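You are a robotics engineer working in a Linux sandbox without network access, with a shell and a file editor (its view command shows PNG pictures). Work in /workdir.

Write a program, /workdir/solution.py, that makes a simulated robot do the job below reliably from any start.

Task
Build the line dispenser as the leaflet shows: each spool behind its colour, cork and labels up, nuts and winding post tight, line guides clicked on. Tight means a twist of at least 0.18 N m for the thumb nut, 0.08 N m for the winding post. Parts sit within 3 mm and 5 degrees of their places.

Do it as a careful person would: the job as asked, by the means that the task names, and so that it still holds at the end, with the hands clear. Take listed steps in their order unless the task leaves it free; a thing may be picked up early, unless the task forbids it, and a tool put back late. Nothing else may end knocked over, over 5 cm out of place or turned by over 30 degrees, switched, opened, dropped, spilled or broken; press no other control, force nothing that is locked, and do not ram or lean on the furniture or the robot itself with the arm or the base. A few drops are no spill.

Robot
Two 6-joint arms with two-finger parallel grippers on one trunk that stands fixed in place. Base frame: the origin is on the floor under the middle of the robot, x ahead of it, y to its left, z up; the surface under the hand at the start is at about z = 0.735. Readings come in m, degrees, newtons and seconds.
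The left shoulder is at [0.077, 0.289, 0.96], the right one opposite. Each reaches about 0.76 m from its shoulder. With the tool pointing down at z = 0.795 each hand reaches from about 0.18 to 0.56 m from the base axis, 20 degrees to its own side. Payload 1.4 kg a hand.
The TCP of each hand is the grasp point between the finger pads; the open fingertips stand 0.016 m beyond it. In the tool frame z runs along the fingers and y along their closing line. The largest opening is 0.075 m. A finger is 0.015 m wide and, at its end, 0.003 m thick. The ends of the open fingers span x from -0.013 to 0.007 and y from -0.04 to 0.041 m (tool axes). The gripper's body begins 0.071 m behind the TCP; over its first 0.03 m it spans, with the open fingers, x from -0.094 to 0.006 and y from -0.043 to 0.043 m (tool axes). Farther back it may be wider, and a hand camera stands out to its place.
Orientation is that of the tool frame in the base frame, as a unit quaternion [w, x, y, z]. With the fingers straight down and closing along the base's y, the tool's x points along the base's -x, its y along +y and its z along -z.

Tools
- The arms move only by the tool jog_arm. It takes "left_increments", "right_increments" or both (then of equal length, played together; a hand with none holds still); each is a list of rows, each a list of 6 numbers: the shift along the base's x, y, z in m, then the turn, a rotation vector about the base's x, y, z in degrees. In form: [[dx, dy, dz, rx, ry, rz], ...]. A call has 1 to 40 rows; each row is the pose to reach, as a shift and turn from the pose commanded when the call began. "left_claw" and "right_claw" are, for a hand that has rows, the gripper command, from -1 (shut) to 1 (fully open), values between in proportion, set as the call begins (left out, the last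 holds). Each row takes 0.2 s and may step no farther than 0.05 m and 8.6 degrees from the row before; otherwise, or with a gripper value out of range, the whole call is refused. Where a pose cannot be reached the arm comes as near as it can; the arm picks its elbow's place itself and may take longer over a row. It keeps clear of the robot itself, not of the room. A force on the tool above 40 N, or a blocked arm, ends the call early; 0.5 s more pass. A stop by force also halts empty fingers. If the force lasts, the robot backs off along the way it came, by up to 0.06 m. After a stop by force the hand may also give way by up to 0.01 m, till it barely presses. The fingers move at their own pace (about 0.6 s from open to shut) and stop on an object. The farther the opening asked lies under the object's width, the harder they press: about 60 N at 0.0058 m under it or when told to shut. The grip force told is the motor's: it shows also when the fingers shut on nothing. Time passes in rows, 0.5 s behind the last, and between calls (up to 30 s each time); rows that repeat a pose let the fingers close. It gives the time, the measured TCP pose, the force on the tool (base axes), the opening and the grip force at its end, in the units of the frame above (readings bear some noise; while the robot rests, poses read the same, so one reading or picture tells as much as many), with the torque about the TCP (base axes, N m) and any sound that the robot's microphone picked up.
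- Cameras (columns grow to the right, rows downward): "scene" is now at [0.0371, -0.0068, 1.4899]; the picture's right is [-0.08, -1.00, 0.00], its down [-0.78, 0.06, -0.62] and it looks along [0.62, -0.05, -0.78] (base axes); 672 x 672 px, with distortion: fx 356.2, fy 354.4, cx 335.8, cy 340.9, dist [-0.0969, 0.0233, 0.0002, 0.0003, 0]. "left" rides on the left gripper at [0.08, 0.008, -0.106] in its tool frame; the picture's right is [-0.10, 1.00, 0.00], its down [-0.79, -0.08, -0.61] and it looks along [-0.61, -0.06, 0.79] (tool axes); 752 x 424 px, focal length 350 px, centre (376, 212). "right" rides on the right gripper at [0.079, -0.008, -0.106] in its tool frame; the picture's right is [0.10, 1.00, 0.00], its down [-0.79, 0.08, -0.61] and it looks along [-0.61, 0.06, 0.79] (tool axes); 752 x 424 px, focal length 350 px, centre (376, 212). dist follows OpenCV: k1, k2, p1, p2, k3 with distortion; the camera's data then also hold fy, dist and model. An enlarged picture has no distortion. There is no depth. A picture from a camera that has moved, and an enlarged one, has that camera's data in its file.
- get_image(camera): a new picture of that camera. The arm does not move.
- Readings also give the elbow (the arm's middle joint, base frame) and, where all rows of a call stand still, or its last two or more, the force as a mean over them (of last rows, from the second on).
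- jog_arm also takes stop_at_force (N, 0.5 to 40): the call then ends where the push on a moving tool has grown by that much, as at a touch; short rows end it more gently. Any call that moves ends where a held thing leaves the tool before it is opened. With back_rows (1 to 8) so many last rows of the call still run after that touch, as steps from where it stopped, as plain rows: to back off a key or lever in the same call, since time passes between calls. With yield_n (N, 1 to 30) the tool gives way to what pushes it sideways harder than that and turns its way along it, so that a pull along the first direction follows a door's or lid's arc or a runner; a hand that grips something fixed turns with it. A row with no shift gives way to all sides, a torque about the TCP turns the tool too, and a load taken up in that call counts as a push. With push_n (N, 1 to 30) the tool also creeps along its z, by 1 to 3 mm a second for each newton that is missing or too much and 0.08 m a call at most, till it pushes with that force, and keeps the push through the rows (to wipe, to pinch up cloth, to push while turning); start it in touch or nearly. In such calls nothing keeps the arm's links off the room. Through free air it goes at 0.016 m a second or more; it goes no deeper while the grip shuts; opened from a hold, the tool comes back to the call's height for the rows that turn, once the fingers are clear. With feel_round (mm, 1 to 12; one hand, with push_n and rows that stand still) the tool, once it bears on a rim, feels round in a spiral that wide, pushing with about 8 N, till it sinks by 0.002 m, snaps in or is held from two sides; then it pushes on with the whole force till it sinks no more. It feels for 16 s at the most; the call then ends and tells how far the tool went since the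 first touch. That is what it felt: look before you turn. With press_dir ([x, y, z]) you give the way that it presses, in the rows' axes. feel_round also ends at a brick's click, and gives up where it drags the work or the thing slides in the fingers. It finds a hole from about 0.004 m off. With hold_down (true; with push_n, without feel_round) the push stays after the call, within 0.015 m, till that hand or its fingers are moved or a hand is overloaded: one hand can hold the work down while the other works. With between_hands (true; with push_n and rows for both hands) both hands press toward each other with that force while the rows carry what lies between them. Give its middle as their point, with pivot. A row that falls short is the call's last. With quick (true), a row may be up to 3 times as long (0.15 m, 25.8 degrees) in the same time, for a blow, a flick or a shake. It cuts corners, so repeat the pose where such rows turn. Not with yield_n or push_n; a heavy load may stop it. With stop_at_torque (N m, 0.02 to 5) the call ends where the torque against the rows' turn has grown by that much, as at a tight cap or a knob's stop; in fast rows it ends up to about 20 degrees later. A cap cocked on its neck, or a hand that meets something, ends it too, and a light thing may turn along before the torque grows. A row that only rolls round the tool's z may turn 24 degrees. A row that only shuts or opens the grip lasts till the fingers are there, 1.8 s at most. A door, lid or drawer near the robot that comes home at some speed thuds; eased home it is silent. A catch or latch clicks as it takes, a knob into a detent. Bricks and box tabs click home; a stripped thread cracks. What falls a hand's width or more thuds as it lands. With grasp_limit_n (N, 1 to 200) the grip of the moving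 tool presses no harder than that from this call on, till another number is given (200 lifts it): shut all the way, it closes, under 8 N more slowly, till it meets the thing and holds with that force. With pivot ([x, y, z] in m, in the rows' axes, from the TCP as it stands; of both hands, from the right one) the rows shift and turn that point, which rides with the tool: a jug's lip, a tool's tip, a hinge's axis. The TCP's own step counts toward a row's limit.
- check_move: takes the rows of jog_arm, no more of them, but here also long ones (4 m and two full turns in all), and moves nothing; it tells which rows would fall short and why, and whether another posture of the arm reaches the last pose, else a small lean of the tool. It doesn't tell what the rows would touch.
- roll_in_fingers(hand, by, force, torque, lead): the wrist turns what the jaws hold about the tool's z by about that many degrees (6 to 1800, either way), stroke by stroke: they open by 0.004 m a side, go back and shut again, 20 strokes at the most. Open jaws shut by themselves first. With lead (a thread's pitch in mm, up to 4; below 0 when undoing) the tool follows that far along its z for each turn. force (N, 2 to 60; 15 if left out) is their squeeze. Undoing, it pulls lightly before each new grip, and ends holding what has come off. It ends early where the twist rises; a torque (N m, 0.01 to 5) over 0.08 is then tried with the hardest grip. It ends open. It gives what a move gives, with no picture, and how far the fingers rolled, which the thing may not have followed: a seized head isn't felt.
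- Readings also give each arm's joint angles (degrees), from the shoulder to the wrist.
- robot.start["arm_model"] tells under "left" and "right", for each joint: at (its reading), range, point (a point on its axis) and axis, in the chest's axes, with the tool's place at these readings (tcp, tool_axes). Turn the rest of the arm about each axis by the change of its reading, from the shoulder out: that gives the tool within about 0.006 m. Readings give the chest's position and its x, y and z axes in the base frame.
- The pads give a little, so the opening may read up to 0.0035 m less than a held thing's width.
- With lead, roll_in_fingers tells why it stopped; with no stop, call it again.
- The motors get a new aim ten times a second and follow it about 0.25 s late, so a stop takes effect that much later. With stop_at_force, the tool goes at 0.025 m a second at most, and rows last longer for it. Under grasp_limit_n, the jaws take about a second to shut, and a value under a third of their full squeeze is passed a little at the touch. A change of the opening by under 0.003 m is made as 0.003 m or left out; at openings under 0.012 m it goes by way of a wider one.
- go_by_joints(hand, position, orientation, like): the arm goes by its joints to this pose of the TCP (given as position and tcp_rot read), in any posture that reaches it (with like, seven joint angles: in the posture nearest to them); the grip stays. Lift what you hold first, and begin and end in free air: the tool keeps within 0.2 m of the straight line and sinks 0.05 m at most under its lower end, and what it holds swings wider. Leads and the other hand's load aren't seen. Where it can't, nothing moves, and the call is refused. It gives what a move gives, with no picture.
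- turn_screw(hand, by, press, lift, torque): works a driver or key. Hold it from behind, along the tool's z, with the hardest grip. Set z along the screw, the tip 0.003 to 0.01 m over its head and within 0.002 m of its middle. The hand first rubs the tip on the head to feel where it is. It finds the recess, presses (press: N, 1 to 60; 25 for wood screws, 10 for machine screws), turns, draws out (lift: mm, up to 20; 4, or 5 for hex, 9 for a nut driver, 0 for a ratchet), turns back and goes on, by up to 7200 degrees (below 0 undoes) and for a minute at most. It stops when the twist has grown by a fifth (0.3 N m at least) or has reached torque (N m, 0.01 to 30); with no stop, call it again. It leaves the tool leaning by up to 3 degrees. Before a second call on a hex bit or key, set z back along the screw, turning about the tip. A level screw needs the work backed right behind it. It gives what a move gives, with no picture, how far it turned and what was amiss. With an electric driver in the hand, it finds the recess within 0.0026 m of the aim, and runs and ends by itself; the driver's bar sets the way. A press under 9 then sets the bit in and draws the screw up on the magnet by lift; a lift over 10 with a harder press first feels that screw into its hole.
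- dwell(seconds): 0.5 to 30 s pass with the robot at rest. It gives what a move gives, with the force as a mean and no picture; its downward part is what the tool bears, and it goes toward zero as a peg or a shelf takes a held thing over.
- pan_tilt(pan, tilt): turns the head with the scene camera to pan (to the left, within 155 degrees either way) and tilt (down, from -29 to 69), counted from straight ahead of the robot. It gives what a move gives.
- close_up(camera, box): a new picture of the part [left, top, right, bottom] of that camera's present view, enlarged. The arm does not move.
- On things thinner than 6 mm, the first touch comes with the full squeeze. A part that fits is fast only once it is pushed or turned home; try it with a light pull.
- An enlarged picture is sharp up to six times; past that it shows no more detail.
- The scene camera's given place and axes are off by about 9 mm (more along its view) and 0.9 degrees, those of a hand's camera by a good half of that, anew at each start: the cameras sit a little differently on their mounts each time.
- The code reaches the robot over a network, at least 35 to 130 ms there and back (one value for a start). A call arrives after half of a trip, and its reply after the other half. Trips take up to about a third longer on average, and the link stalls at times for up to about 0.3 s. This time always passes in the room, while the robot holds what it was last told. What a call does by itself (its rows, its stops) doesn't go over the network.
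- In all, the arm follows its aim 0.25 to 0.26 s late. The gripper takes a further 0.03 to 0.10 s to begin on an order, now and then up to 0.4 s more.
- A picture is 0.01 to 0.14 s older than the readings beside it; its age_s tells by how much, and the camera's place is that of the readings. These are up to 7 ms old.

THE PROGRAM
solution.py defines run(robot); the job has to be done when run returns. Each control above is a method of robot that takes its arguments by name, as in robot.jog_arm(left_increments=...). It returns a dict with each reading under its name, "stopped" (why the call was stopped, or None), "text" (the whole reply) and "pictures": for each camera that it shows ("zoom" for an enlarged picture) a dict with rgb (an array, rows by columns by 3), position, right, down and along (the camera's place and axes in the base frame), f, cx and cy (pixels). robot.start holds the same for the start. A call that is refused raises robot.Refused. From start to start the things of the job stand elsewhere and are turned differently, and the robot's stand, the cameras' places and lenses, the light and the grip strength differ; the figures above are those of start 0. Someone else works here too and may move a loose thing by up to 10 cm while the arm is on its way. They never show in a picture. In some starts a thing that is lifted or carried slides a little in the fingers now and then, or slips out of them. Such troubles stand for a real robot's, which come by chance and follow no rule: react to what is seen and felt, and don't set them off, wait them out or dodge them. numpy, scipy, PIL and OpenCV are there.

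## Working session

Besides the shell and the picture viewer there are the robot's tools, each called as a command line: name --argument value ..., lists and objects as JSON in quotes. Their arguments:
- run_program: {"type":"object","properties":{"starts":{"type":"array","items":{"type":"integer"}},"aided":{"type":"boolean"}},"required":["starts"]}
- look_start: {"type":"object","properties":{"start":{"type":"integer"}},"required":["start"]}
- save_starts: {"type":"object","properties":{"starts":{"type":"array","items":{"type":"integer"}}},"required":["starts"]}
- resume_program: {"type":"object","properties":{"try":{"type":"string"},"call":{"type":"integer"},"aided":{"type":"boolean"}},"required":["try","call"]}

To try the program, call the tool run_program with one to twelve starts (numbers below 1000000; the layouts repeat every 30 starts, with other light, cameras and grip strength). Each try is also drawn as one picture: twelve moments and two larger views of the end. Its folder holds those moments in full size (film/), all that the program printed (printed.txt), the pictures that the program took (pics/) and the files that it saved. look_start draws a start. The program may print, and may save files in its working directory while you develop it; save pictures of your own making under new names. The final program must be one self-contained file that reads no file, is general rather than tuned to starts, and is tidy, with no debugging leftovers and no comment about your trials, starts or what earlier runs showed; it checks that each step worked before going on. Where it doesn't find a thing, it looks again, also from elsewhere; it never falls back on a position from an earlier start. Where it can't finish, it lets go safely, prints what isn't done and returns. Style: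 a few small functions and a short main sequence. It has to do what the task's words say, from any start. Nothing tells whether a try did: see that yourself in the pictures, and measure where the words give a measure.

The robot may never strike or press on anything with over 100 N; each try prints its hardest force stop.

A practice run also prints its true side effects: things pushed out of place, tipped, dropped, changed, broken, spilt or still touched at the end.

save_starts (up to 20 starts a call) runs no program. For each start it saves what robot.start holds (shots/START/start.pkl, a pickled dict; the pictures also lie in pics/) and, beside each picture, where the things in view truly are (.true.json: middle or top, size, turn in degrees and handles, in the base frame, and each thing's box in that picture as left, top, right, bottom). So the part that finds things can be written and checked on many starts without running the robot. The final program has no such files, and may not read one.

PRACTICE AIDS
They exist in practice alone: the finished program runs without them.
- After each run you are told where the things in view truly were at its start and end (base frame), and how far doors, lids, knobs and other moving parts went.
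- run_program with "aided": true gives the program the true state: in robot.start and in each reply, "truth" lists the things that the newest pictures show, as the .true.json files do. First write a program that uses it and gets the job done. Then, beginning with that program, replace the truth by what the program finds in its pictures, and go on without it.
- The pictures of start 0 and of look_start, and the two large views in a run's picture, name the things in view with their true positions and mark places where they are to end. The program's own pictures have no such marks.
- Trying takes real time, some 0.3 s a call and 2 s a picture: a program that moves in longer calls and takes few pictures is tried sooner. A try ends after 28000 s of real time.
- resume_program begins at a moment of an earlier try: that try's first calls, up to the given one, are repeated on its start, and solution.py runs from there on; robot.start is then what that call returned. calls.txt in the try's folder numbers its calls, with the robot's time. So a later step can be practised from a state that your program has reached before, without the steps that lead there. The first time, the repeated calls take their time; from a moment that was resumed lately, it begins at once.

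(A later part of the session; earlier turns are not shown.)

```bash
cd /workdir/src; cat m5_plan.py m6_skills.py
```

```text
# ---------------------------------------------------------------- planning

# A move that could be made. blockers: loose parts in its way. zone: the points that it needs free.
Move = namedtuple('Move', 'cost skill details blockers zone')
# A way to hold a part: the hand's pose in the frame of the part, and the part's pose.
Hold = namedtuple('Hold', 'cost grip pose blockers zone')
UPRIGHT_REACH = .21, .445         # how near to its shoulder and how far a hand can work upright
TILTS = (0, 10, 20, 26, 32, 37, 42)
TRAILING = .08          # the base turns about its middle as if its weight lay this far out


def cheapest(options):
    return min(filter(None, options), key=lambda option: option.cost, default=None)


@lru_cache
def gripper(opening):
    """Points on the fingers, the gripper's body and its camera, in the tool frame."""
    fingers = [[x, side * (opening / 2 + y), .016 - .081 * t]
               for t in np.linspace(0, 1, 9) for side in (-1, 1) for y in (0, .003 + .023 * t)
               for x in np.linspace(-.013 - .081 * t, .007, int(3 + 8 * t))]
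    body = grid(np.linspace(-.094, .006, 9), np.linspace(-.043, .043, 8), (-.071, -.101))
    box = np.linspace(-1, 1, 5)
    camera = grid(box, box, box) * [.024, .03, .024] @ rot([0, 37, 0]) + [.08, 0, -.106]
    return np.vstack([fingers, body, camera])


def opening_for(kind):
    return min(.075, KINDS[kind].width + .02)


def grip_on(kind, tilt=0, yaw=0):
    """The hand's pose in the frame of a part that it holds between its pads."""
    R = facing(yaw, tilt)
    height = KINDS[kind].hold - (R @ [.007, 0, .016])[2]
    contact = .014 if kind == 'spool' else .005 if kind == 'disc' else .008       # from the fingertips
    return pose((R @ [.002, 0, contact - .016]) * [1, 1, 0] + UP * height, R)


def hull(kind):
    """Points round the foot and the top of a part."""
    width, height = KINDS[kind][:2]
    return np.vstack([rot(UP * a) @ [width / 2, 0, z] for a in range(0, 360, 45) for z in (0, height)])


def headroom(points, parts):
    """By how much the points have to be raised to pass well over the table and over the parts near them."""
    floor = np.full(len(points), TABLE + .03)
    for part in parts:
        width, height = KINDS[part.kind][:2]
        near = norm(points[:, :2] - part.pose[:2, 3], axis=1) < width / 2 + .02
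        floor[near] = np.maximum(floor[near], part.pose[2, 3] + height + .02)
    return np.max(floor - points[:, 2])


def gaps(points, parts):
    """How near the points come to each part, from the side or from above."""
    sizes = np.reshape([KINDS[part.kind][:2] for part in parts], (-1, 2))
    d = points[:, None] - np.reshape([part.pose[:3, 3] for part in parts], (-1, 3))
    return np.maximum(norm(d[..., :2], axis=-1) - sizes[:, 0] / 2, d[..., 2] - sizes[:, 1]).min(0, initial=1)


def crowding(scene, points, own, fixed=None):
    """What it costs to have the gripper at these points, and the loose parts that are in its way."""
    if points[:, 0].min() < TRUNK:
        return np.inf, []
    points = points[points[:, 2] < .83]
    floor = np.where(off_base(scene.base, points) < .003, BASE_TOP, TABLE)
    fixed, loose = ([part for part in parts if norm(part.pose[:3, 3] - own[:3, 3]) > .002]
                    for parts in (scene.fixtures() if fixed is None else fixed, scene.parts))
    near_fixed, near_loose = gaps(points, fixed), gaps(points, loose)
    if np.any(points[:, 2] < floor) or np.any(near_fixed < .001):
        return np.inf, []
    blockers = [part for part, gap in zip(loose, near_loose) if gap < .004]
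    return np.sum(np.clip(1 - np.r_[near_fixed, near_loose] / .015, 0, 1)) + 3 * len(blockers), blockers


def best_hold(arm, scene, kind, T, tilt, across=0, pin=False):
    """The best of the ways in which the hand can be round a part at T, loose or on its pin, or None."""
    azimuth, grip, size = arm.azimuth(T), grip_on(kind, tilt, across), KINDS[kind]
    width = GUIDE_BODY[1] if kind == 'guide' and not across else size.width
    shape = gripper(width + .008 if pin else opening_for(kind))
    margin = pose(rot(UP * azimuth) @ [.007, 0, max(.03, size.pin - size.seat + .006 if pin else 0)])
    yaws = heading(T[:3, 0]) + np.array([0, 180]) if kind == 'guide' \
        else azimuth + np.array([0, 20, -20, 40, -40, 65, -65, 90, -90])
    holds = []
    for yaw in yaws:
        hand = upright(T[:3, 3], yaw) @ grip
        slack = arm.slack(margin @ hand)
        if slack > 0 and arm.slack(hand) > 0:
            points = apply(hand, shape)
            cost, blockers = crowding(scene, points, T)
            cost += tilt / 15 + abs(wrap(yaw + across - azimuth)) / 150 + max(0, 1 - slack / 8) \
                + scene.whim * np.random.random()
            if cost < np.inf:
                holds.append(Hold(cost, grip, upright(T[:3, 3], yaw), blockers, points[points[:, 2] < .8]))
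    return cheapest(holds)


def holds_on(arms, scene, part, tilts):
    """Every arm and manner of grip that can take the part, with the best hold of that manner."""
    for arm in arms:
        for tilt in tilts:
            for across in (0, 90) if part.kind == 'guide' else (0,):
                hold = best_hold(arm, scene, part.kind, part.pose, tilt, across)
                if hold:
                    yield arm, tilt, across, hold


def plan_mounting(arms, scene, part, home):
    """Taking the part straight to its home, which is given in the frame of the base."""
    moves = []
    for arm, tilt, across, source in holds_on(arms, scene, part, (0, 5, 10, 15)):
        target = best_hold(arm, scene, part.kind, scene.base @ home.pose, tilt, across, pin=True)
        if target:
            moves.append(Move(source.cost + target.cost, mount,
                              (arm, part._replace(pose=source.pose), source.grip,
                               home._replace(pose=inv(scene.base) @ target.pose)),
                              source.blockers + target.blockers, np.vstack([source.zone, target.zone])))
    return cheapest(moves)


def free_spots(scene, part, zone):
    """Places on the bare table for the part, those that are near it, roomy and handy for an arm first."""
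    spots = FIELD[::5, ::5].reshape(-1, 3)
    reach = norm((spots[:, None] - SHOULDERS)[..., :2], axis=-1).min(1)
    taken = np.vstack([zone] + [other.pose[:3, 3] for other in scene.parts])
    room = np.min([scene.room(spots), off_base(scene.base, spots), spots[:, 0] - TRUNK - .02,
                   norm((spots[:, None] - taken)[..., :2], axis=-1).min(1) - .02], 0)
    cost = norm(spots - part.pose[:3, 3], axis=1) + 6 * np.maximum(0, .065 - room) + 3 * np.maximum(0, reach - .42)
    order = np.argsort(cost)
    return spots[order[((room > KINDS[part.kind].width / 2 + .022) & (abs(reach - .36) < .12))[order]]]


def plan_shifting(arms, scene, part, zone=np.zeros((0, 3)), home=None):
    """Setting the part down outside the zone; with home, where it can be mounted from."""
    holds = sorted(holds_on(arms, scene, part, TILTS), key=lambda entry: entry[-1].cost)
    for arm, tilt, across, source in holds[:4]:
        for spot in free_spots(scene, part, zone):
            for turn in (0, 45, -45, 90) if part.kind == 'guide' else (0,):
                target = best_hold(arm, scene, part.kind, upright(spot, arm.azimuth(pose(spot)) + turn), tilt, across)
                if target and not target.blockers and (
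                        not home or plan_mounting(arms, scene, part._replace(pose=target.pose), home)):
                    return Move(source.cost + 3, shift_part, (arm, part._replace(pose=source.pose), source.grip,
                                                              target.pose), source.blockers, source.zone)
    return None


def rake_on(arm, part, tilt, roll):
    """The pose of the shut hand with its tip on the middle of a part's top."""
    R = facing(arm.azimuth(part.pose), tilt) @ rot(UP * roll)
    return pose(apply(part.pose, UP * KINDS[part.kind].height) - R @ [-.003, np.sign(roll) * .005, .015], R)


def plan_raking(arms, scene, part):
    """Drawing a part that is too far to grip nearer with a fingertip."""
    arm, moves = min(arms, key=lambda arm: arm.radius(part.pose)), []
    if arm.radius(part.pose) < .6:
        return None
    pull = rot(UP * arm.azimuth(part.pose)) @ [min(-.03, .615 - arm.radius(part.pose)), 0, 0]
    for tilt in (48, 52, 56, 60):
        for roll in (90, -90):
            hand = rake_on(arm, part, tilt, roll)
            points = np.vstack([apply(hand, gripper(.004)) + pull * t for t in (0, .33, .67, 1)])
            cost, blockers = crowding(scene, points, part.pose)
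            cost += tilt / 15 + 8 + 20 * (arm.slack(pose(-.012 * unit(pull)) @ hand) < -5) * (70 - tilt)
            if cost < np.inf:
                moves.append(Move(cost, rake, (arm, part, tilt, roll, pull), blockers, points[points[:, 2] < .8]))
    return cheapest(moves)


def awkwardness(base, margin=0):
    """How far the pins of the base lie from where a hand can work upright, and how many hand-overs it takes."""
    pins = apply(base, [(x, y, 0) for y in (PEG_Y, SPINDLE_Y) for x in SLOTS.values()] + [(*STUD, 0)])
    reach = norm((pins[:, None] - SHOULDERS)[..., :2], axis=-1)
    beyond = np.max([UPRIGHT_REACH[0] - reach.min(1), reach.min(1) - UPRIGHT_REACH[1], TRUNK + .11 - pins[:, 0]], 0)
    far = np.r_[reach[3:6, 0] - .5, reach[3:6, 0] - .5, reach[3:6, 1] - .5, reach[[0, 1, 2, 6], 1] - .46]
    return np.maximum(0, beyond + margin), np.clip(far / .04, 0, 1).sum()


def drawn(base, handle, d):
    """The pose of the base after its point handle has been drawn by the short way d."""
    lever = base[:3, :3] @ handle
    turn = np.degrees(np.cross(lever, d)[2] / (TRAILING ** 2 + lever[:2] @ lever[:2]))
    base = upright(0, turn) @ base
    return pose(apply(upright(0, -turn) @ base, handle) + d - base[:3, :3] @ handle, base[:3, :3])


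def pulls(arm, scene, handle, hold, direction):
    """The hauls, longer and longer, that draw the base by this handle in one direction."""
    rim = np.vstack([rectangle(-BASE_HALF, BASE_HALF, .03)[0], grid((-1, 1), (-1, 1)) * [*BASE_HALF, 0]])
    at, least_room = apply(inv(scene.base), handle.pose[:3, 3]), min(.025, scene.room(apply(scene.base, rim)).min())
    loose = [part for part in scene.parts if off_base(scene.base, part.pose[:3, 3]) > 0]
    feet = np.reshape([part.pose[:3, 3] for part in loose], (-1, 3))
    margins = np.minimum([KINDS[part.kind].width / 2 + .025 for part in loose], off_base(scene.base, feet) - .002)
    base, zone, blocked = scene.base, [hold.zone], np.zeros(len(loose), bool)
    for length in np.arange(.02, .37, .02):
        base = drawn(base, at, .02 * direction)
        T = pose(apply(base, at))
        hand = upright(T[:3, 3], heading(hold.pose[:3, 0]) + arm.azimuth(T) - arm.azimuth(hold.pose)) @ hold.grip
        points = apply(hand, gripper(opening_for(handle.kind)))
        nearest, points = points[:, 0].min(), points[points[:, 2] < .82]
        fixed = [part._replace(pose=base @ inv(scene.base) @ part.pose) for part in scene.fixtures()
                 if norm(part.pose[:2, 3] - handle.pose[:2, 3]) > .002]
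        if scene.room(apply(base, rim)).min() < least_room or arm.slack(hand) < 0 or nearest < TRUNK \
                or gaps(points, fixed).min() < .004:
            return
        blocked = blocked | (off_base(base, feet) < margins) | (gaps(points, loose) < .006)
        zone.append(apply(base, rim))
        beyond, handovers = awkwardness(base, .012)
        yield Move(100 * beyond.sum() + handovers / 2 + blocked.sum() + hold.cost / 2 + length * 3 + 1, haul,
                   (arm, handle._replace(pose=hold.pose), hold.grip, np.clip(length, .03, .11) * direction),
                   [part for part, hit in zip(loose, blocked) if hit], np.vstack(zone))


def plan_hauling(arms, scene):
    """Drawing the base to a handier place, or None where it lies well enough."""
    beyond, handovers = awkwardness(scene.base, .012)
    needed = beyond.max() > .02
    if not needed and (scene.mounted or handovers < 5):
        return None
    handles = {part.colour: part for part in scene.fixtures() if part.kind in ('spindle', 'spool', 'nut')}
    moves = []
    for arm in arms:
        for handle in handles.values():
            hold = cheapest(hold for *_, hold in holds_on([arm], scene, handle, TILTS[2:]))
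            for angle in range(80, 281, 10) if hold else ():        # pushed away, the base would dig in
                moves += pulls(arm, scene, handle, hold, rot(UP * (arm.azimuth(handle.pose) + angle))[:, 0])
    best = cheapest(moves)
    return best if best and best.cost < 100 * beyond.sum() + handovers / 2 + 2 * needed else None


def plan(arms, scene, home):
    """The next move toward having a part in this home."""
    parts = [part for part in scene.parts if part[:2] == sort_of(home)]
    if not parts:
        raise Miss('it is not to be seen')
    move = plan_hauling(arms, scene) \
        or cheapest(plan_mounting(arms, scene, part, home) for part in parts) \
        or cheapest(plan_shifting(arms, scene, part, home=home) for part in parts) \
        or cheapest(plan_raking(arms, scene, part) for part in parts)
    zone = np.zeros((0, 3))
    for _ in range(4):
        if not move or not move.blockers:
            break
        zone = np.vstack([zone, move.zone])
        move = cheapest(plan_shifting(arms, scene, part, zone) or plan_raking(arms, scene, part)
                        for part in move.blockers)
    if not move or move.blockers:
        raise Miss('there is no way to get at it')
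    return move


def sort_of(home):
    """The sort of loose part that belongs in a home: only spools go by colour."""
    return home.kind, home.colour if home.kind == 'spool' else ''


def homes():
    """Where the parts belong on the base, in the order of the leaflet."""
    rows = ('disc', SPINDLE_Y), ('spool', SPINDLE_Y), ('nut', SPINDLE_Y), ('guide', PEG_Y)
    return [Part(kind, colour, pose([x, y, KINDS[kind].seat])) for kind, y in rows for colour, x in SLOTS.items()] \
        + [Part('post', '', pose([*STUD, 0]))]

# ---------------------------------------------------------------- seeing with the hands

def fingertip(view, shade, hand, side, opening):
    """The pixel of one dark fingertip, or None where it does not stand out."""
    xs, ys = np.arange(.034, -.022, -.0002), side * (opening / 2 + np.arange(-.014, .024, .0002))
    pixels = view.pixels(apply(hand, grid(xs, ys, [.016]))).reshape(len(xs), -1, 2)
    dark = cv2.morphologyEx(np.uint8(sample(shade, pixels) < .66), cv2.MORPH_OPEN, np.ones((5, 5)))
    patches = cv2.connectedComponents(dark)[1]
    if not patches.any():
        return None
    finger = patches == np.bincount(patches[patches > 0]).argmax()
    end = finger.any(1).argmax()
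    if not 0 < end < len(xs) - 20 or not 0 < finger[end + 4].sum() <= 28:
        return None
    return pixels[end, round(np.flatnonzero(finger[end + 4]).mean())]


def find_camera_error(arm):
< truncated lines 284-289 >
...  grey = cv2.GaussianBlur(view.rgb.mean(-1), (0, 0), .7)
        shots.append((grey / np.median(grey[:140]), arm.width))
    behind = np.maximum(np.max([grey for grey, _ in shots], 0), .8)
    for grey, opening in shots:
        for side in (-1, 1):
            pixel = fingertip(view, grey / behind, arm.hand, side, opening)
            if pixel is not None:
                tips.append([.0065, side * (opening / 2 + .0015), .014])
                pixels.append(pixel)
    if len(tips) < 5:
        return None
    camera = inv(arm.hand) @ view.pose

    def error(x):
        return camera @ pose(x[:3] / 1e3, rot(x[3:])) @ inv(camera)

    def misses(x):
        return view.pixels(apply(arm.hand @ inv(error(x)), tips)) - pixels

    x = least_squares(lambda x: np.r_[misses(x).ravel() / .4, x / [5, 5, 7, .6, .8, .8]], np.zeros(6),
                      loss='soft_l1').x
    note('cal', arm.side, x, abs(misses(x)).max(1))  #D
    return error(x) @ arm.camera_error if np.sort(abs(misses(x)).max(1))[4] < 1 else None


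def find_base(arm, guess, span=0, slant=.004):
    """The base as the hand's camera sees it. With span, it is first sought that far round the guess."""
    view = arm.look()
    if span:
        guess = match_base(view, guess, span, range(-8, 9, 4))[1]
    T, support = fit(view, 'base', guess, [.02, .02, .02, slant, slant, .1], (24, 16, 8, 4, 3))
    keep(view, 'base', guess, T, support)  #D
    if support < 40 or T[2, 2] < .98:
        raise Miss('the base is not where it was')
    T = arm.level(T, BASE_TOP, lean=True)
    note('base', support, T[:2, 3] * 1e3, heading(T[:3, 0]), 'lean', arm.lean[:2], 'sag', arm.sag * 1e3)  #D
    return T


def find_part(view, part, span, heights, doubt, turns=range(-18, 19, 6)):
    """The exact pose of a part that is within span of its pose, at about one of these heights over it."""
    score, T = max((match_part(view, part.kind, raised(part.pose, height), span, turns)
                    for height in heights), key=lambda match: match[0])
    T, support = fit(view, part.kind, T, doubt, [int(reach * (view.f / 350) ** .7) for reach in (4, 3, 2)])
    note(part.kind, 'score', score, 'like', likeness(view, *sort_of(part), T, score), support, tint_of(view, part.kind, T), 'moved', (T[:3, 3] - part.pose[:3, 3]) * 1e3, rvec(T[:3, :3] @ part.pose[:3, :3].T))  #D
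    keep(view, part.kind, part.pose, T, support)  #D
    if score < .33 or support < 35:
        raise Miss(f'the {part.kind} is not where it was')
    return T


def find_standing(arm, part, T, span):
    """A loose part as the hand's camera sees it, sought within span of T."""
    view = arm.look(None if span else apply(inv(arm.hand) @ T, UP * KINDS[part.kind].height / 2))
    heights = (0, -.008, .008, -.016, .016) if span else (0, -.005, .005)
    seen = find_part(view, part._replace(pose=T), span or .01, heights, [.003, .003, .005, .02, .02, .1])
    if span and likeness(view, *sort_of(part), seen, 1) < .4:
        raise Miss(f'the {part.kind} has the wrong colour')
    return arm.level(seen, T[2, 3])


def find_held(arm):
    """Measures the pose of the carried part in the tool frame anew, since it may have slid."""
    part = arm.load
    view, expected = arm.look(apply(arm.held, UP * KINDS[part.kind].height / 2)), arm.hand @ arm.held
    if part.kind == 'guide':                # as dark as the fingers, it shows clearly only at its ends
        search = 0, np.arange(-.008, .0081, .001), [.0002, .0002, .003, .002, .002, .002]
    else:
        search = .008, (0, -.006, .006), [.004, .004, .005, .06, .06, .02]
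    seen = find_part(view, part._replace(pose=expected), *search, turns=(0,))
    note('held', (inv(arm.hand) @ seen)[:3, 3] * 1e3, 'w', arm.width, truth(arm, part.kind, seen))  #D
    arm.held = inv(arm.hand) @ seen


def get_ready(arm, scene):
    """Learns how the camera sits and how the arm leans. Returns how far off the survey was."""
    for y in (.27, .2, .36):
        arm.go(pose([.27, y * np.sign(arm.shoulder[1]), .87], facing(0, -18)))
        error = find_camera_error(arm)
        if error is not None:
            arm.camera_error = error
            break
    azimuth, radius = arm.azimuth(scene.base), np.clip(arm.radius(scene.base) - .1, .25, .38)
    arm.go(pose(arm.shoulder + rot(UP * azimuth) @ [radius, 0, -.04], facing(azimuth)))
    return find_base(arm, find_base(arm, scene.base, .06, .1), 0, .1)[:3, 3] - scene.base[:3, 3]


# ---------------------------------------------------------------- handling

def hover(arm, goal, T, locate, within):
    """Settles the hand at goal(T), with T measured anew by locate until the two agree. Returns T."""
    for attempt in range(8):
        arm.settle(goal(T))
        T = locate(T, 0)
        off = arm.hand[:3, 3] - goal(T)[:3, 3], rvec(arm.hand[:3, :3] @ goal(T)[:3, :3].T)
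        note('  off', off[0] * 1e3, off[1])  #D
        if max(norm(off[0][:2]) / within, abs(off[0][2]) / .005, norm(off[1]) / 2) < 1 + attempt / 5:
            return T
    raise Miss('the hand does not come to rest in its place')


def first_sight(arm, hand, locate, opening):
    """Looks at a thing from well above the pose hand, and from farther back if need be."""
    T = hand
    for _ in range(2):
        T = pose(hand[:3, 3], arm.nearest(T)[:3, :3])
        T = T @ pose(UP * min(-.09, (CRUISE - T[2, 3]) / T[2, 2]))
    arm.travel(T, opening=opening)
    try:
        return locate()
    except Miss:
        arm.go(pose(rot(UP * arm.azimuth(T)) @ [-.03, .02, .02]) @ arm.hand)
        return locate()


def seize(arm, part, grip, locate):
    """Closes the hand round a thing whose pose locate measures. Returns that pose."""
    kind = KINDS[part.kind]
    T = first_sight(arm, part.pose @ grip, lambda: locate(part.pose, .035), opening_for(part.kind))
    arm.travel(T @ grip, max(CRUISE - .025, (T @ grip)[2, 3] + kind.height - kind.hold + .02))
    T = hover(arm, lambda T: raised(T @ grip, kind.height - kind.hold + .015), T, locate, .0025)
    for attempt in range(4):
        off = (arm.hand - T @ grip)[:3, 3]
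        note('  creep', off * 1e3)  #D
        if attempt > 1 and off[2] > .006:
            raise Miss(f'something is in the way beside the {part.kind}')
        if abs(off[2]) > .0015 or norm(off) > .003:
            arm.creep(T @ grip)
    arm.shut(kind.squeeze)
    note('shut', arm.width, (inv(T @ grip) @ arm.hand)[:3, 3] * 1e3)  #D
    if not .5 * kind.width < arm.width < kind.width + .003:
        raise Miss(f'the {part.kind} is not between the fingers')
    return T


def pick_up(arm, part, grip):
    """Lifts a loose part. Returns how far it stood from where it was expected."""
    T = seize(arm, part, grip, lambda T, span: find_standing(arm, part, T, span))
    arm.load, arm.held = part._replace(pose=T), inv(arm.hand) @ T
    if part.kind == 'guide':                # the pads turn it square
        arm.held = pose(arm.held[:3, 3], inv(grip)[:3, :3])
    arm.held[1, 3] = 0
    arm.glide(UP * .03)
    return T[:3, 3] - part.pose[:3, 3]


def carry(arm, scene, T):
    """Brings the carried part to T, no higher than it takes to pass over what stands on the way."""
    shape = np.vstack([gripper(arm.width), apply(arm.held, hull(arm.load.kind))])
    things = [part for part in scene.fixtures() + scene.parts if norm((part.pose - arm.load.pose)[:2, 3]) > .03]
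    way = [arm.corrected(P) for P in [arm.reading] + arm.route(arm.reading, arm.joints(T @ inv(arm.held)), .03)]
    lifts = maximum_filter1d([headroom(apply(P, shape), things) for P in way], 3)
    lifts[[0, -1]] = np.maximum(lifts[[0, -1]], 0)
    arm.go(*(raised(P, lift) for P, lift in zip(way, lifts)))


def put_down(arm, scene, T):
    """Stands the carried part on the table at T, feeling for the table."""
    kind = arm.load.kind
    carry(arm, scene, raised(T, .025))
    arm.settle(raised(T @ inv(arm.held), .018))
    for _ in range(9):
        before = arm.hand[2, 3]
        arm.shift(-.006 * UP)
        if before - arm.hand[2, 3] < .002:
            break
    note('down', (arm.hand @ arm.held)[:3, 3] * 1e3, truth(arm, kind, arm.hand @ arm.held, True))  #D
    arm.let_go(.02, KINDS[kind].height + .02)


def shift_part(arm, scene, part, grip, target):
    off = pick_up(arm, part, grip)
    put_down(arm, scene, pose(off) @ target)
    return off


def push_on(arm, base):
    """Lowers the lined-up part onto its pin. Returns whether it went on."""
    def height():
        return (inv(base) @ arm.hand @ arm.held)[2, 3]

    kind, clicks = KINDS[arm.load.kind], arm.load.kind == 'guide'
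    arm.shift(UP * (kind.pin - .001 - height()), .003)
    start, t0 = arm.hand, arm.reply['time']  #D
    snapped = arm.feel_in(18 if clicks else 5)
    note('  felt h', height() * 1e3, (arm.hand - start)[:3, 3] * 1e3, round(arm.reply['time'] - t0), snapped, str(arm.reply['stopped'])[28:90])  #D
    if arm.width < .4 * kind.width:
        raise Miss(f'the {arm.load.kind} has slipped out')
    return snapped if clicks else height() < (kind.pin + kind.rest) / 2


def mount(arm, scene, part, grip, home):
    """Takes a loose part, puts it on its pin and sees that it sits there."""
    kind = KINDS[part.kind]
    off = pick_up(arm, part, grip)
    over_pin = raised(home.pose, kind.pin - kind.seat + .006)
    carry(arm, scene, raised(scene.base @ over_pin, .015))
    base = find_base(arm, scene.base, .035)
    for _ in range(3):
        find_held(arm)
        base = hover(arm, lambda T: T @ over_pin @ inv(arm.held), base, lambda T, span: find_base(arm, T), .0012)
        note('lined', truth(arm, part.kind, arm.hand @ arm.held, False, inv(base) @ arm.hand @ arm.held))  #D
        if push_on(arm, base):
            break
        arm.glide(UP * max(.01, (base @ over_pin - arm.hand @ arm.held)[2, 3] + .006))
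        arm.aim_anew()
    else:
        raise Miss(f'the {part.kind} does not go onto its pin')
    arm.let_go(.009, CRUISE - arm.hand[2, 3])
    if abs(height_on_pin(arm, home, base, kind.rest) - kind.rest) > .004:
        raise Miss(f'the {part.kind} does not sit in its place')
    scene.mounted.append(home)
    return off


def height_on_pin(arm, home, base, expected):
    """How high over the base a part is seen on its pin. If it doesn't show, the hand looks from elsewhere."""
    T, start = raised(home.pose, expected - home.pose[2, 3]), arm.hand
    for aside in ((0, 0, 0), (-.03, 0, .02), (0, .03, .02), (0, -.03, .02)):
        arm.go(pose(rot(UP * arm.azimuth(start)) @ aside) @ start, opening=.075)
        try:
            base = find_base(arm, base, .015)
            view = arm.look(apply(inv(arm.hand) @ base @ T, UP * KINDS[home.kind].height / 2))
            seen = find_part(view, home._replace(pose=base @ T), .001, np.arange(-.008, .012, .001),
                             [.0005, .0005, .004, .02, .02, .05], turns=(0,))
        except Miss:
            continue
        note('sits', (inv(base) @ seen - home.pose)[:3, 3] * 1e3, truth(arm, home.kind, base @ T, False, inv(base) @ seen))  #D
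        return (inv(base) @ seen)[2, 3]
    raise Miss(f'the {home.kind} is not on its pin')


def tighten(arm, scene, home):
    """Screws a nut or the post down, stroke by stroke, until two strokes running meet its seat."""
    kind, base, stops = KINDS[home.kind], scene.base, 0
    azimuth = arm.azimuth(base @ home.pose)

    def over(base, yaw, height=0):
        return upright(apply(base, home.pose[:3, 3]) + UP * (height + .001), azimuth + yaw) @ grip_on(home.kind)

    arm.travel(over(base, 0), CRUISE + .02, opening=kind.width + .035)
    base = find_base(arm, base, .035)
    off = base[:3, 3] - scene.base[:3, 3]
    arm.go(over(base, 100, .04))
    for stroke in range(24):
        for attempt in range(4):
            arm.settle(over(base, 100))
            if attempt == 0 and stroke % 4 == 0:
                base = find_base(arm, base, .015)
            if norm((arm.hand - over(base, 100))[:3, 3]) < .003:
                break
        arm.shut(kind.squeeze)
        if arm.width < .5 * kind.width:
            raise Miss(f'the {home.kind} is not between the fingers')
        q6 = arm.q[5]  #D
        stops = stops + 1 if arm.roll(200, 10, sink=.002, stop_at_torque=TIGHT[home.kind]) else 0
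        note('stroke', stroke, attempt, 'w', arm.width, 'rolled', arm.q[5] - q6, 'stops', stops, (arm.hand - over(base, 100))[:3, 3] * 1e3)  #D
        arm.let_go(.035, .015 if stops < 2 else CRUISE + .02 - arm.hand[2, 3])
        if stops == 2:
            break
        arm.roll(wrap(heading(-arm.aim[:3, 0]) - azimuth) - 100, 22)
    arm.go(over(base, 0, .06))
    if stops < 2 or height_on_pin(arm, home, base, kind.seat) > kind.seat + .0025:
        raise Miss(f'the {home.kind} is not tight')
    return off


def haul(arm, scene, handle, grip, way):
    """Draws the base over the table by one of its spindles."""
    at = inv(scene.base) @ handle.pose
    T = seize(arm, handle, grip, lambda T, span: find_base(arm, T @ inv(at), span) @ at)
    start, length = arm.reading, norm(way)
    for _ in range(int(length / .01) + 12):
        done, strain = (arm.reading - start)[:3, 3] @ unit(way), inverse(arm.shoulder, arm.aim) - arm.q
        note('  haul', done * 1e3, (arm.reading - start)[:3, 3] * 1e3, inverse(arm.shoulder, arm.aim) - arm.q, arm.width)  #D
        if done > length + .006 or abs(strain).max() > 25:
            break
        ahead = pose(unit(way) * (done + .02)) @ start
        ahead[:3, :3] = rot(UP * (arm.azimuth(ahead) - arm.azimuth(start))) @ start[:3, :3]
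        arm.play(arm.route(arm.aim, inverse(arm.shoulder, ahead) + strain, .02))
    arm.let_go(.02, .06)
    return T[:3, 3] - handle.pose[:3, 3]


def rake(arm, scene, part, tilt, roll, pull):
    """Draws a far part nearer with the tip of the shut fingers on its top."""
    def tip_on(T):
        return rake_on(arm, part._replace(pose=T), tilt, roll)

    def locate(T, span):
        return find_standing(arm, part, T, span)

    arm.travel(pose(unit(pull) * .03) @ tip_on(part.pose), opening=.004)
    T = hover(arm, lambda T: raised(tip_on(T), .02), locate(part.pose, .035), locate, .004)
    arm.glide((tip_on(T) - arm.hand)[:3, 3] - .002 * UP)
    arm.glide(-.002 * UP, -5 * UP)
    start = arm.hand
    while (arm.hand - start)[:3, 3] @ unit(pull) < norm(pull) and start[2, 3] - arm.hand[2, 3] < .005:
        before = arm.hand
        arm.glide(unit(pull) * .02, unit(pull) * 2.5 - 5 * UP)
        note('  rake', (arm.hand - start)[:3, 3] * 1e3, truth(arm, part.kind, arm.hand, True))  #D
        if norm((arm.hand - before)[:3, 3]) < .004:
            break
    arm.glide(UP * .06)
    return T[:3, 3] - part.pose[:3, 3]


def back_out(arm, scene):
    """After a miss: takes back what is still carried, and gets the open hand clear."""
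    with suppress(Miss):
        if arm.load and arm.width > .4 * KINDS[arm.load.kind].width:
            arm.glide(UP * .01)
            arm.aim_anew()
            put_down(arm, scene, arm.load.pose)
    arm.let_go(.02, max(.01, CRUISE - arm.hand[2, 3]))
```

```bash
cd /workdir/src; cat m7_main.py dbg.py mk.py; cat ../dev/ed.py ../dev/sm.sh
```

```text
# ---------------------------------------------------------------- the job

class Job:
    """The two arms, what has been mounted, and what is known about the head camera's error."""

    def __init__(self, robot):
        self.robot, self.mounted, self.offset = robot, [], np.zeros(3)
        self.arms = [Arm(robot, side, shoulder) for side, shoulder in zip(('left', 'right'), SHOULDERS)]
        self.unready, self.right_edge = list(self.arms), 0
        robot.pan_tilt(pan=0, tilt=58)

    def park(self):
        """Swings both arms out of the view; the right one stays over the table, clear of what is beside it."""
        swing = np.degrees(np.arcsin(np.clip((-self.right_edge - .32) / .27, 0, .87)))
        for arm, azimuth, radius in zip(self.arms, (60, -swing), (.26, .22)):
            T = pose(arm.shoulder + rot(UP * azimuth) @ [radius, 0, -.01], facing(azimuth))
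            if norm((arm.aim - arm.corrected(T, -1))[:3]) > .05:
                arm.travel(T, CRUISE + .02, opening=.075)

    def survey(self, whim=0):
        self.park()
        wanted = [sort_of(home) for home in homes()[len(self.mounted):]]
        scene = Scene(panorama(self.robot, pose(self.offset)), wanted, self.mounted, whim)
        self.right_edge = min(self.right_edge, scene.right_edge)
        note('SCENE', self.right_edge, scene.base[:2, 3] * 1e3, heading(scene.base[:3, 0]), len(scene.parts), 'of', len(wanted), 'offset', self.offset * 1e3, clock(self.robot))  #D
        return scene

    def make(self, move, scene):
        """Makes a move and learns from it how far off the survey was."""
        note('MOVE', move.skill.__name__, move.details[0].side, *describe(move))  #D
        arm, *details = move.details
        try:
            self.offset += move.skill(arm, scene, *details) / 2
        except Miss:
            back_out(arm, scene)
            raise

    def finish(self, home):
        """Works until this part is mounted and, if it is to be, tight. Returns what stood in the way."""
        count, misses = len(self.mounted) + 1, []
        for _ in range(30):
            try:
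                mark(self)  #D
                scene = self.survey(len(misses) / 2)
                if self.unready:
                    self.make(Move(0, get_ready, self.unready[:1], [], None), scene)
                    del self.unready[0]
                    continue
                if len(self.mounted) < count:
                    move = plan(self.arms, scene, home)
                else:
                    arm = min(self.arms, key=lambda arm: arm.radius(scene.base @ home.pose))
                    move = plan_hauling(self.arms, scene) or Move(0, tighten, (arm, home), [], None)
                self.make(move, scene)
                if move.skill is (tighten if home.kind in TIGHT else mount):
                    return None
            except (Miss, self.robot.Refused) as miss:
                note('MISS', miss)  #D
                misses.append(miss)
                if len(misses) == 8:
                    break
        return misses[-1] if misses else 'it takes too many moves'


def run(robot):
    job, steps = Job(robot), homes()
    for done, home in enumerate(steps):
        trouble = job.finish(home)
        if trouble:
            print(f'Stopped: {trouble}. Not done:', ', '.join(f'{p.colour} {p.kind}'.strip() for p in steps[done:]))
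            break
    else:
        print('The line dispenser is built.')
    job.park()

# ---- development only ----
import pickle as _pk, traceback as _tb
np.set_printoptions(precision=2, suppress=True, linewidth=200)
_NAME=dict(disc='brake disc',spool='suture spool',nut='thumb nut',guide='line guide',post='winding post')
_KEPT=[]; _R=[]; _F=open('notes.txt','w')
def note(*a): print(*[round(float(x),4 if abs(x)<.08 else 2) if isinstance(x,(float,np.floating)) else x for x in a],flush=True,file=_F)
def clock(r): return f't={r.time} call={r.n} pics={r.pics}'
def keep(view,kind,guess,T,n): _KEPT.append(dict(pic=_R[0].pics,call=_R[0].n,pose=view.pose,f=view.f,centre=view.centre,kind=kind,guess=guess,T=T,n=n,truth=_R[0].truth))
def describe(m):
    out=[]
    for d in m.details[1:]:
        if isinstance(d,Part): out+=[d.kind,d.colour,d.pose[:2,3]*1e3,round(float(heading(d.pose[:3,0])))]
        elif isinstance(d,np.ndarray) and d.shape==(4,4): out+=['tilt',round(np.degrees(np.arccos(-d[2,2])))] if d[2,2]<0 else ['to',d[:2,3]*1e3]
        else: out.append(d)
    return out
def truth(arm,kind,T,fresh=False,rel=None):
    r=_R[0]
    if not r.aided: return ''
    if fresh: arm.look()
    ts=[t for t in r.truth or [] if t['name']==_NAME[kind]]
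    if not ts: return 'T none'
    t=min(ts,key=lambda t:norm(np.array(t['centre'])-T[:3,3])); b=[x for x in r.truth if x['name']=='dispenser base']
    if rel is not None and b:
        B=upright([*b[0]['centre'][:2],BASE_TOP],b[0]['yaw']); c=apply(inv(B),t['centre'])-UP*KINDS[kind].height/2
        return f"T-est {(c-rel[:3,3])*1e3} tilt {t['tilt']} yaw {wrap(t['yaw']-b[0]['yaw'],180)}"
    return f"T {t['centre']} tilt {t['tilt']}"
class _Rec:
    def __init__(s,robot):
        s.r=robot; s.start=robot.start; s.Refused=robot.Refused; s.n=globals().get('CALL0',0); s.pics=0; s.time=0; s.truth=robot.start.get('truth'); s.aided=s.truth is not None; s.log=[]
    def __getattr__(s,name):
        f=getattr(s.r,name)
        def g(**kw):
            s.n+=1
            try: res=f(**kw)
            except s.Refused as e: note('REFUSED',name,str(e)[:300]); s.n-=1; raise
            s.pics+=len(res.get('pictures') or {}); s.time=res.get('time',s.time)
            if res.get('pictures'): s.truth=res.get('truth')
            for l in res['text'].split('\n'):
                if 'heard' in l or 'out of reach' in l or (l.startswith('stopped') and 'torque grew' not in l): note('  !!',s.n,l[:200])
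            s.log.append((s.n,name,{k:v for k,v in kw.items() if 'increments' not in k},{k:v for k,v in res.items() if k not in('pictures','text')},{c:{k:v for k,v in p.items() if k!='rgb'} for c,p in (res.get('pictures') or {}).items()}))
            return res
        return g
_MARKS={}
def mark(job):
    r=_R[0]; arms=[{k:(v if k!='camera' else dict(v.__dict__,rgb=np.zeros((424,752,0)))) for k,v in a.__dict__.items() if k!='robot'} for a in job.arms]
    d={k:v for k,v in job.__dict__.items() if k not in('robot','arms','unready','mounted')}
    _MARKS[r.n]=_pk.dumps(dict(arms=arms,job=d,mounted=[tuple(p) for p in job.mounted],unready=len(job.unready))); note('---- mark',r.n)
_run=run
def run(robot):
    global Job,homes
    r=_Rec(robot); _R.append(r)
    try:
        if 'STATE' not in globals(): return _run(r)
        S=_pk.loads(STATE); job=Job.__new__(Job); job.__dict__.update(S['job']); job.robot=r; job.arms=[]
        for d in S['arms']:
            a=Arm.__new__(Arm); a.__dict__.update(d); a.robot=r; a.camera=View.__new__(View); a.camera.__dict__.update(d['camera']); job.arms.append(a)
        job.mounted=[Part(*p) for p in S['mounted']]; job.unready=job.arms[2-S['unready']:]
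        if 'experiment' in globals(): return experiment(job)
        for home in homes()[len(job.mounted):][:globals().get('STEPS',99)]:
            t=job.finish(home)
            if t: print('Stopped',t); break
        job.park()
    finally:
        note('END',clock(r)); _pk.dump(dict(log=r.log,kept=_KEPT,marks=_MARKS),open('log.pkl','wb'))
"""mk.py final | dev [RUN CALL [STEPS]] [x=experiment.py]"""
import sys,re,pickle,glob,py_compile
src=''.join(open(f).read() for f in sorted(glob.glob('/workdir/src/m[0-9]_*.py')))
args=[a for a in sys.argv[2:] if '=' not in a]
if sys.argv[1]=='final': src=''.join(l for l in src.splitlines(True) if not l.rstrip().endswith('#D'))
else:
    src+=open('/workdir/src/dbg.py').read()
    if args:
        run=glob.glob(f'/workdir/runs/{args[0]}*')[0]
        src+=f"STATE={pickle.load(open(run+'/log.pkl','rb'))['marks'][int(args[1])]!r}\nCALL0={int(args[1])}\n"
        if len(args)>2: src+=f'STEPS={args[2]}\n'
    for a in sys.argv[2:]:
        if a.startswith('x='): src+=open(a[2:]).read()
open('/workdir/solution.py','w').write(src); py_compile.compile('/workdir/solution.py',doraise=True); print(len(src.splitlines()),'lines')
def sub(f,a,b,n=1):
    s=open(f).read(); assert s.count(a)>=1,(f,a); open(f,'w').write(s.replace(a,b) if n==0 else s.replace(a,b,n))
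def cut(f,a,b,new=''):
    s=open(f).read(); i=s.index(a); j=s.index(b,i) if b else len(s); open(f,'w').write(s[:i]+new+s[j:])
#!/bin/bash
# sm.sh RUN : one line per start
for d in /workdir/runs/$1*; do echo "== $(basename $d): $(grep -E '^END' $d/notes.txt) | $(tail -1 $d/printed.txt | cut -c1-110)"
python - $d <<'P'
import sys,re
out=[];mark=0
for l in open(sys.argv[1]+'/notes.txt'):
    w=l.split()
    if l.startswith('----'): mark=w[-1]
    if l.startswith('MOVE') and w[1]!='get_ready': out.append(w[2][0]+dict(mount='',shift_part='>',haul='H',rake='R',tighten='T')[w[1]]+(w[3][0].upper() if w[1]=='mount' else w[3][0]))
    if l.startswith('MISS'): out.append(f'<@{mark} {l[5:60].strip()}>')
    if l.startswith('REFUSED'): out.append('{'+l[:120].strip()+'}')
    if '!!' in l and 'snap' not in l: out.append('{'+l[5:70].strip()+'}')
print(' '.join(out))
P
done
```

```bash
cd /workdir; awk '/def flex/,/def let_go/' src_030/m2_arm.py | head -50; awk '/def press/,/def let_go/' src_030/m2_arm.py | head -40; awk '/^def push_on/,/^def height_on_pin/' src_030/m6_skills.py | head -70; sed -n 18,26p src/m6_skills.py; ls runs | tail -30
```

```text
    def flex(self, q, force):
        """By how much the joints have to be aimed farther for the hand to push with this force."""
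        return forward(self.shoulder, q)[1][:3].T @ force / STIFFNESS

    def press(self, T, force):
        """Pushes straight down at T."""
        q, way = self.downward(T)
        poses = self.route(self.aim, q + way * self.lag + self.flex(q, -UP * force), .005)
        self.play(poses + poses[-1:])

    def glide(self, d, push=np.zeros(3), step=.01):
        """Moves straight by d from where the hand truly is, allowing for friction and for a push."""
        aims = []
        for t in np.linspace(0, 1, int(norm(d) / step) + 2):
            q = inverse(self.shoulder, pose(d * t) @ self.reading)
            rates = np.linalg.solve(forward(self.shoulder, q)[1], np.r_[unit(d), 0, 0, 0])
            aims.append(q + np.tanh(2 * rates) * FRICTION + self.flex(q, push))
        self.play(self.route(self.aim, aims[0], .015) + [forward(self.shoulder, q)[0] for q in aims[1:]])

    def roll(self, angle, pace, sink=0, **options):
        """Turns the hand about the line of its fingers, clockwise as seen from above."""
        rows = int(abs(angle) / pace) + 1
        return self.play([raised(self.aim, -sink * min(1, 3 * t)) @ upright(0, angle * t)
                          for t in np.arange(1, rows + 1) / rows], **options)

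    def shut(self, force):
        self.play([self.aim], 0, grasp_limit_n=force)

    def let_go(self, spare, rise):
    def press(self, T, force):
        """Pushes straight down at T."""
        q, way = self.downward(T)
        poses = self.route(self.aim, q + way * self.lag + self.flex(q, -UP * force), .005)
        self.play(poses + poses[-1:])

    def glide(self, d, push=np.zeros(3), step=.01):
        """Moves straight by d from where the hand truly is, allowing for friction and for a push."""
        aims = []
        for t in np.linspace(0, 1, int(norm(d) / step) + 2):
            q = inverse(self.shoulder, pose(d * t) @ self.reading)
            rates = np.linalg.solve(forward(self.shoulder, q)[1], np.r_[unit(d), 0, 0, 0])
            aims.append(q + np.tanh(2 * rates) * FRICTION + self.flex(q, push))
        self.play(self.route(self.aim, aims[0], .015) + [forward(self.shoulder, q)[0] for q in aims[1:]])

    def roll(self, angle, pace, sink=0, **options):
        """Turns the hand about the line of its fingers, clockwise as seen from above."""
        rows = int(abs(angle) / pace) + 1
        return self.play([raised(self.aim, -sink * min(1, 3 * t)) @ upright(0, angle * t)
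                          for t in np.arange(1, rows + 1) / rows], **options)

    def shut(self, force):
        self.play([self.aim], 0, grasp_limit_n=force)

    def let_go(self, spare, rise):
def push_on(arm, kind, base, held):
    """Lowers the lined-up part onto its pin. Returns whether it went on."""
    start = arm.hand

    def height():
        return (inv(base) @ arm.hand @ held)[2, 3]

    def press(force, farther=0):
        arm.press(raised(start, arm.hand[2, 3] - start[2, 3] - farther), force)
        note('  press', force, 'h', height() * 1e3, 'xy', (arm.hand - start)[:2, 3] * 1e3, 'snap' in arm.text)  #D

    arm.shift(UP * (KINDS[kind].pin - .003 - height()), .003)
    if kind == 'guide':
        for force in (4, 8, 12, 16, 20):
            press(force)
            if 'heard' in arm.text and 'snap' in arm.text:
                return True
        return False
    press(3)
    if height() > KINDS[kind].pin - .004:
        return False
    for _ in range(3):
        if height() > KINDS[kind].rest + .002:
            press(1, height() - KINDS[kind].rest)
    return True


def mount(arm, scene, part, grip, home):
    """Takes a loose part, puts it on its pin and sees that it sits there."""
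    kind = KINDS[part.kind]
    origin, held = pick_up(arm, part, grip)
    over_pin = raised(home.pose, kind.pin - kind.seat + .006)
    try:
        arm.travel(scene.base @ over_pin @ inv(held), CARRY + kind.hold)
        base = find_base(arm, scene.base, .035)
        for aside in ((0, 0), (0, 0), (1, 0), (-1, 0), (0, 1), (0, -1), (2, 0), (-2, 0)):
            held = find_held(arm, part, held)
            goal = pose(inv(base)[:3, :3] @ rot(UP * arm.azimuth(arm.hand)) @ [*aside, 0] * .0015) @ over_pin @ inv(held)
            base = hover(arm, lambda T: T @ goal, base, lambda T, span: find_base(arm, T), .0008)
            note('lined', aside, truth(arm, part.kind, arm.hand @ held, False, inv(base) @ arm.hand @ held))  #D
            if push_on(arm, part.kind, base, held):
                break
            arm.glide(UP * .012)
        else:
            raise Miss(f'the {part.kind} does not go onto its pin')
    except Miss:
        if arm.width > .4 * kind.width:
            put_down(arm, part, held, origin)
        raise
    arm.let_go(.009, CARRY - arm.hand[2, 3])
    if abs(height_on_pin(arm, home, base, kind.rest) - kind.rest) > .004:
        raise Miss(f'the {part.kind} does not sit in its place')
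    scene.mounted.append(home)
    return origin[:3, 3] - part.pose[:3, 3]


def height_on_pin(arm, home, base, expected):

def find_camera_error(arm):
    """How the camera truly sits on the hand, from where it sees the fingertips at three openings."""
    shots, tips, pixels = [], [], []
    for opening in (.075, .05, .025):
        arm.play([arm.aim], opening)
        view = arm.look()
        grey = cv2.GaussianBlur(view.rgb.mean(-1), (0, 0), .7)
        shots.append((grey / np.median(grey[:140]), arm.width))
025_start296
025_start32
025_start328
025_start64
025_start95
026_start9
027_start9
028_start0
028_start2
028_start9
029_start2
030_start0
030_start13
030_start2
030_start22
030_start6
030_start9
031_start9
032_start0
032_start11
032_start13
032_start18
032_start2
032_start20
032_start22
032_start29
032_start3
032_start5
032_start6
032_start9
```

```bash
cd /workdir; cat dev/kv.py dev/lg.py dev/tr.py | head -90; cat src/x2.py
```

```text
"""kv.py RUN call... : guess (red) and fit (green) drawn on the pictures"""
exec(open('/workdir/dev/lg.py').read())
def picture(run,k):
    d=glob.glob(f'/workdir/runs/{run}*')[0]
    fs=sorted(glob.glob(d+'/pics/*.png'),key=lambda f:int(f.split('/')[-1].split('_')[0]))
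    fs=[f for f in fs if int(f.split('/')[-1].split('_')[0])>0]
    return fs[k['pic']-1]
def view_of(run,k):
    v=View.__new__(View); v.pose=k['pose']; v.eye=v.pose[:3,3]; v.f=k['f']; v.centre=k['centre']
    v.rgb=cv2.imread(picture(run,k))[...,::-1].astype(np.float32); return v
def overlay(v,items):
    im=np.ascontiguousarray(v.rgb[...,::-1].astype(np.uint8))
    for kind,T,c in items:
        for e in edges_of(v,kind,T):
            for p in v.pixels(apply(T,e.points)): cv2.circle(im,tuple(np.int32(np.round(p*16))),12,c,-1,cv2.LINE_AA,4)
    return im
def sheet(ims,cols=2,w=640):
    ims=[cv2.resize(i,(w,int(w*i.shape[0]/i.shape[1])),interpolation=cv2.INTER_AREA) for i in ims]
    h=max(i.shape[0] for i in ims); ims=[np.vstack([i,np.zeros((h-i.shape[0],w,3),np.uint8)]) for i in ims]
    ims+=[ims[0]*0]*(-len(ims)%cols)
    cv2.imwrite('/workdir/pics/a.png',np.vstack([np.hstack(ims[i:i+cols]) for i in range(0,len(ims),cols)]))
if __name__=='__main__':
    run=sys.argv[1]; L=load(run); ims=[]
    o=dict(a.split('=') for a in sys.argv[2:] if '=' in a)
    for a in sys.argv[2:]:
        if '=' in a: continue
        lo,hi=map(int,(a+'-'+a).split('-')[:2])
        for k in L['kept']:
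            if lo<=k['call']<=hi and o.get('kind',k['kind'])==k['kind']:
                v=view_of(run,k); im=overlay(v,[(k['kind'],k['guess'],(0,0,255)),(k['kind'],k['T'],(0,255,0))])
                cv2.putText(im,f"{k['call']} {k['kind']} {k['n']}",(5,25),0,.8,(0,255,255),2); ims.append(im)
    sheet(ims,int(o.get('cols',2)),int(o.get('w',640))); print(len(ims))
import pickle,numpy as np,glob,sys
np.set_printoptions(precision=2,suppress=True,linewidth=200)
exec(''.join(l for f in sorted(glob.glob('/workdir/src/m[0-9]_*.py')) for l in open(f) if not l.rstrip().endswith('#D')))
def load(run): return pickle.load(open(glob.glob(f'/workdir/runs/{run}*')[0]+'/log.pkl','rb'))
def reading(res,side):
    w,x,y,z=res[side+'_tcp_rot']; return pose(res[side+'_position'],Rotation.from_quat([x,y,z,w]).as_matrix())
def arm_of(L,mark,i):
    a=Arm.__new__(Arm); a.__dict__.update(pickle.loads(L['marks'][mark])['arms'][i]); c=View.__new__(View); c.__dict__.update(a.camera); a.camera=c; return a
def _old():
    a=Arm.__new__(Arm); a.__dict__.update(pickle.loads(L['marks'][mark])['arms'][i]); return a
"""tr.py RUN : changes of the true state"""
exec(open('/workdir/dev/lg.py').read())
L=load(sys.argv[1]); names=sys.argv[2:]; last={}
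for n,name,kw,res,p in L['log']:
    if not p or not res.get('truth'): continue
    for t in res['truth']:
        if names and not any(s in t['name'] for s in names): continue
        key=(t['name'],t.get('id') or t.get('colour'))
        s=(np.array(t['centre']),t.get('tilt'))
        olds=last.setdefault(key,[])
        if not any(norm(o[0]-s[0])<.004 and abs((o[1] or 0)-(s[1] or 0))<10 for o in olds): olds.append(s); print(n,key,t['centre'],t.get('tilt'))
def experiment(job):
    r=job.robot; scene=job.survey(); L,R=job.arms
    out=[]
    for tilt in (0,25):
      for yaw in (-90,-45,0,45,90):
        for z in (.755,.81):
            ps=[]
            for i,y in enumerate((-.1,-.03,.04,.11,.2,.3)):
                for x in (.20,.225,.25,.275,.3,.33)[::1 if i%2 else -1]:
                    az=L.azimuth(pose([x,y,z])); ps.append(pose([x,y,z],facing(az,tilt)@rot(-UP*yaw)))
            for half in (ps[:18],ps[18:]):
                try: t=r.check_move(left_increments=[np.r_[T[:3,3]-L.aim[:3,3],rvec(T[:3,:3]@L.aim[:3,:3].T)].tolist() for T in half])['text']
                except r.Refused as e: t='REFUSED '+str(e)
                out.append((half,t))
    _pk.dump(out,open('cm.pkl','wb')); print(out[0][1][:1500])
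    home=homes()[len(job.mounted)]; move=plan(job.arms,scene,home); arm,part,grip,home=move.details; kind=KINDS['guide']
    origin,held=pick_up(arm,part,grip)
    over_pin=raised(home.pose,kind.pin+.006)
    arm.travel(scene.base@over_pin@inv(held),CARRY+kind.hold); base=find_base(arm,scene.base,.035)
    for aside in ((3,0),(-3,0),(0,3),(0,0),(-2,-2)):
        goal=pose(np.r_[aside,0]/1e3)@over_pin@inv(held)
        base=hover(arm,lambda T:T@goal,base,lambda T,s:find_base(arm,T),.0008)
        print('lined',aside,truth(arm,'guide',arm.hand@held,False,inv(base)@arm.hand@held))
        arm.shift(-UP*.007,.003); print(' at',(inv(base)@arm.hand@held-home.pose)[:3,3]*1e3); t0=r.time
        arm.play([arm.aim],push_n=16,feel_round=4); print(' ',r.time-t0,[l for l in arm.text.split('\n') if not l.startswith(('left','right','chest','head','time'))])
        print(' at',(inv(base)@arm.hand@held-home.pose)[:3,3]*1e3,'aim-reading',(arm.aim-arm.reading)[:3,3]*1e3,truth(arm,'guide',arm.hand@held,True,inv(base)@home.pose))
        arm.aim_anew()
        for k in range(6):
            if (inv(base)@arm.hand@held)[2,3]>.012: break
            arm.shift(UP*.01)
        print(' up',k,truth(arm,'guide',arm.hand@held,True,inv(base)@arm.hand@held))
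    put_down(arm,part,held,origin)
```

```bash
cd /workdir; grep -n -A4 "get_ready" runs/032_start20/notes.txt | head -24 | cut -c1-160; for s in 0 11 13 18 2 22 29 3 5 6 9; do echo "s$s: $(grep -A4 get_ready runs/032_start$s/notes.txt | grep '^base' | sed -n '2p;4p' | sed 's/.*base \([0-9]*\).*lean/\1/' | tr '\n' '|') last: $(grep '^base' runs/032_start$s/notes.txt | tail -1 | sed 's/.*lean//')"; done
```

```text
3:MOVE get_ready left
4-cal left [ 2.77 -0.9   3.    0.01 -0.03 -0.15] [0.17 0.16 0.17 0.17 0.32 0.21]
5-base 127 [650.01  81.38] -84.07 lean [-0.6   0.79] sag -1.43
6-base 125 [650.11  81.36] -84.05 lean [-0.62  0.79] sag -1.41
7----- mark 15
--
9:MOVE get_ready right
10-cal right [ 1.5   3.62  1.32 -0.12  0.02  0.4 ] [0.17 0.12 0.25 0.1  0.49 0.16]
11-base 65 [633.77  86.33] -90.25 lean [ 5.07 -5.46] sag -49.33
12-base 70 [624.57  81.2 ] -90.72 lean [ 3.33 -8.39] sag -72.54
13----- mark 29
s0: 155 [ 0.33 -1.41] sag -0.16|123 [ 1.26 -0.87] sag -2.15| last:  [-1.18 -0.18] sag 0.55
s11: 162 [1.5  2.34] sag -1.55|141 [-1.56  3.78] sag -0.45| last:  [2.96 2.74] sag -7.66
s13: 116 [1.15 1.69] sag -2.26|158 [-0.88  0.23] sag -0.39| last:  [-1.04  0.08] sag 2.58
s18: 143 [ 1.87 -0.56] sag -0.0068|198 [-0.26  1.04] sag -1.42| last:  [-0.32  1.45] sag 1.44
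s2: 264 [-0.15 -1.82] sag 1.98|142 [-0.59 -3.68] sag 1.23| last:  [-0.04 -1.49] sag 3.6
s22: 181 [-0.96  0.33] sag -0.28|252 [-1.19 -1.02] sag 0.22| last:  [-0.94  0.76] sag 1.18
s29: 116 [ 0.13 -1.33] sag 0.11|158 [ 1.8  -1.42] sag 0.89| last:  [ 0.14 -1.66] sag 2.51
s3: 259 [1.72 4.25] sag -4.63|148 [-1.33 -0.94] sag -0.88| last:  [2.16 3.88] sag -1.54
s5: 213 [ 0.64 -4.38] sag 4.21|114 [1.4  0.22] sag -0.73| last:  [1.48 0.28] sag -0.36
s6: 205 [-0.14  2.11] sag -3.76|255 [-0.33 -2.73] sag -0.68| last:  [-1.07  2.17] sag -2.09
s9: 220 [0.01 1.87] sag -1.4|132 [-2.51  0.91] sag -0.0763| last:  [0.39 1.91] sag 1.19
```

```bash
cd /workdir; python dev/kv.py 032_start20 16-29 kind=base w=600
```

```text
2
```

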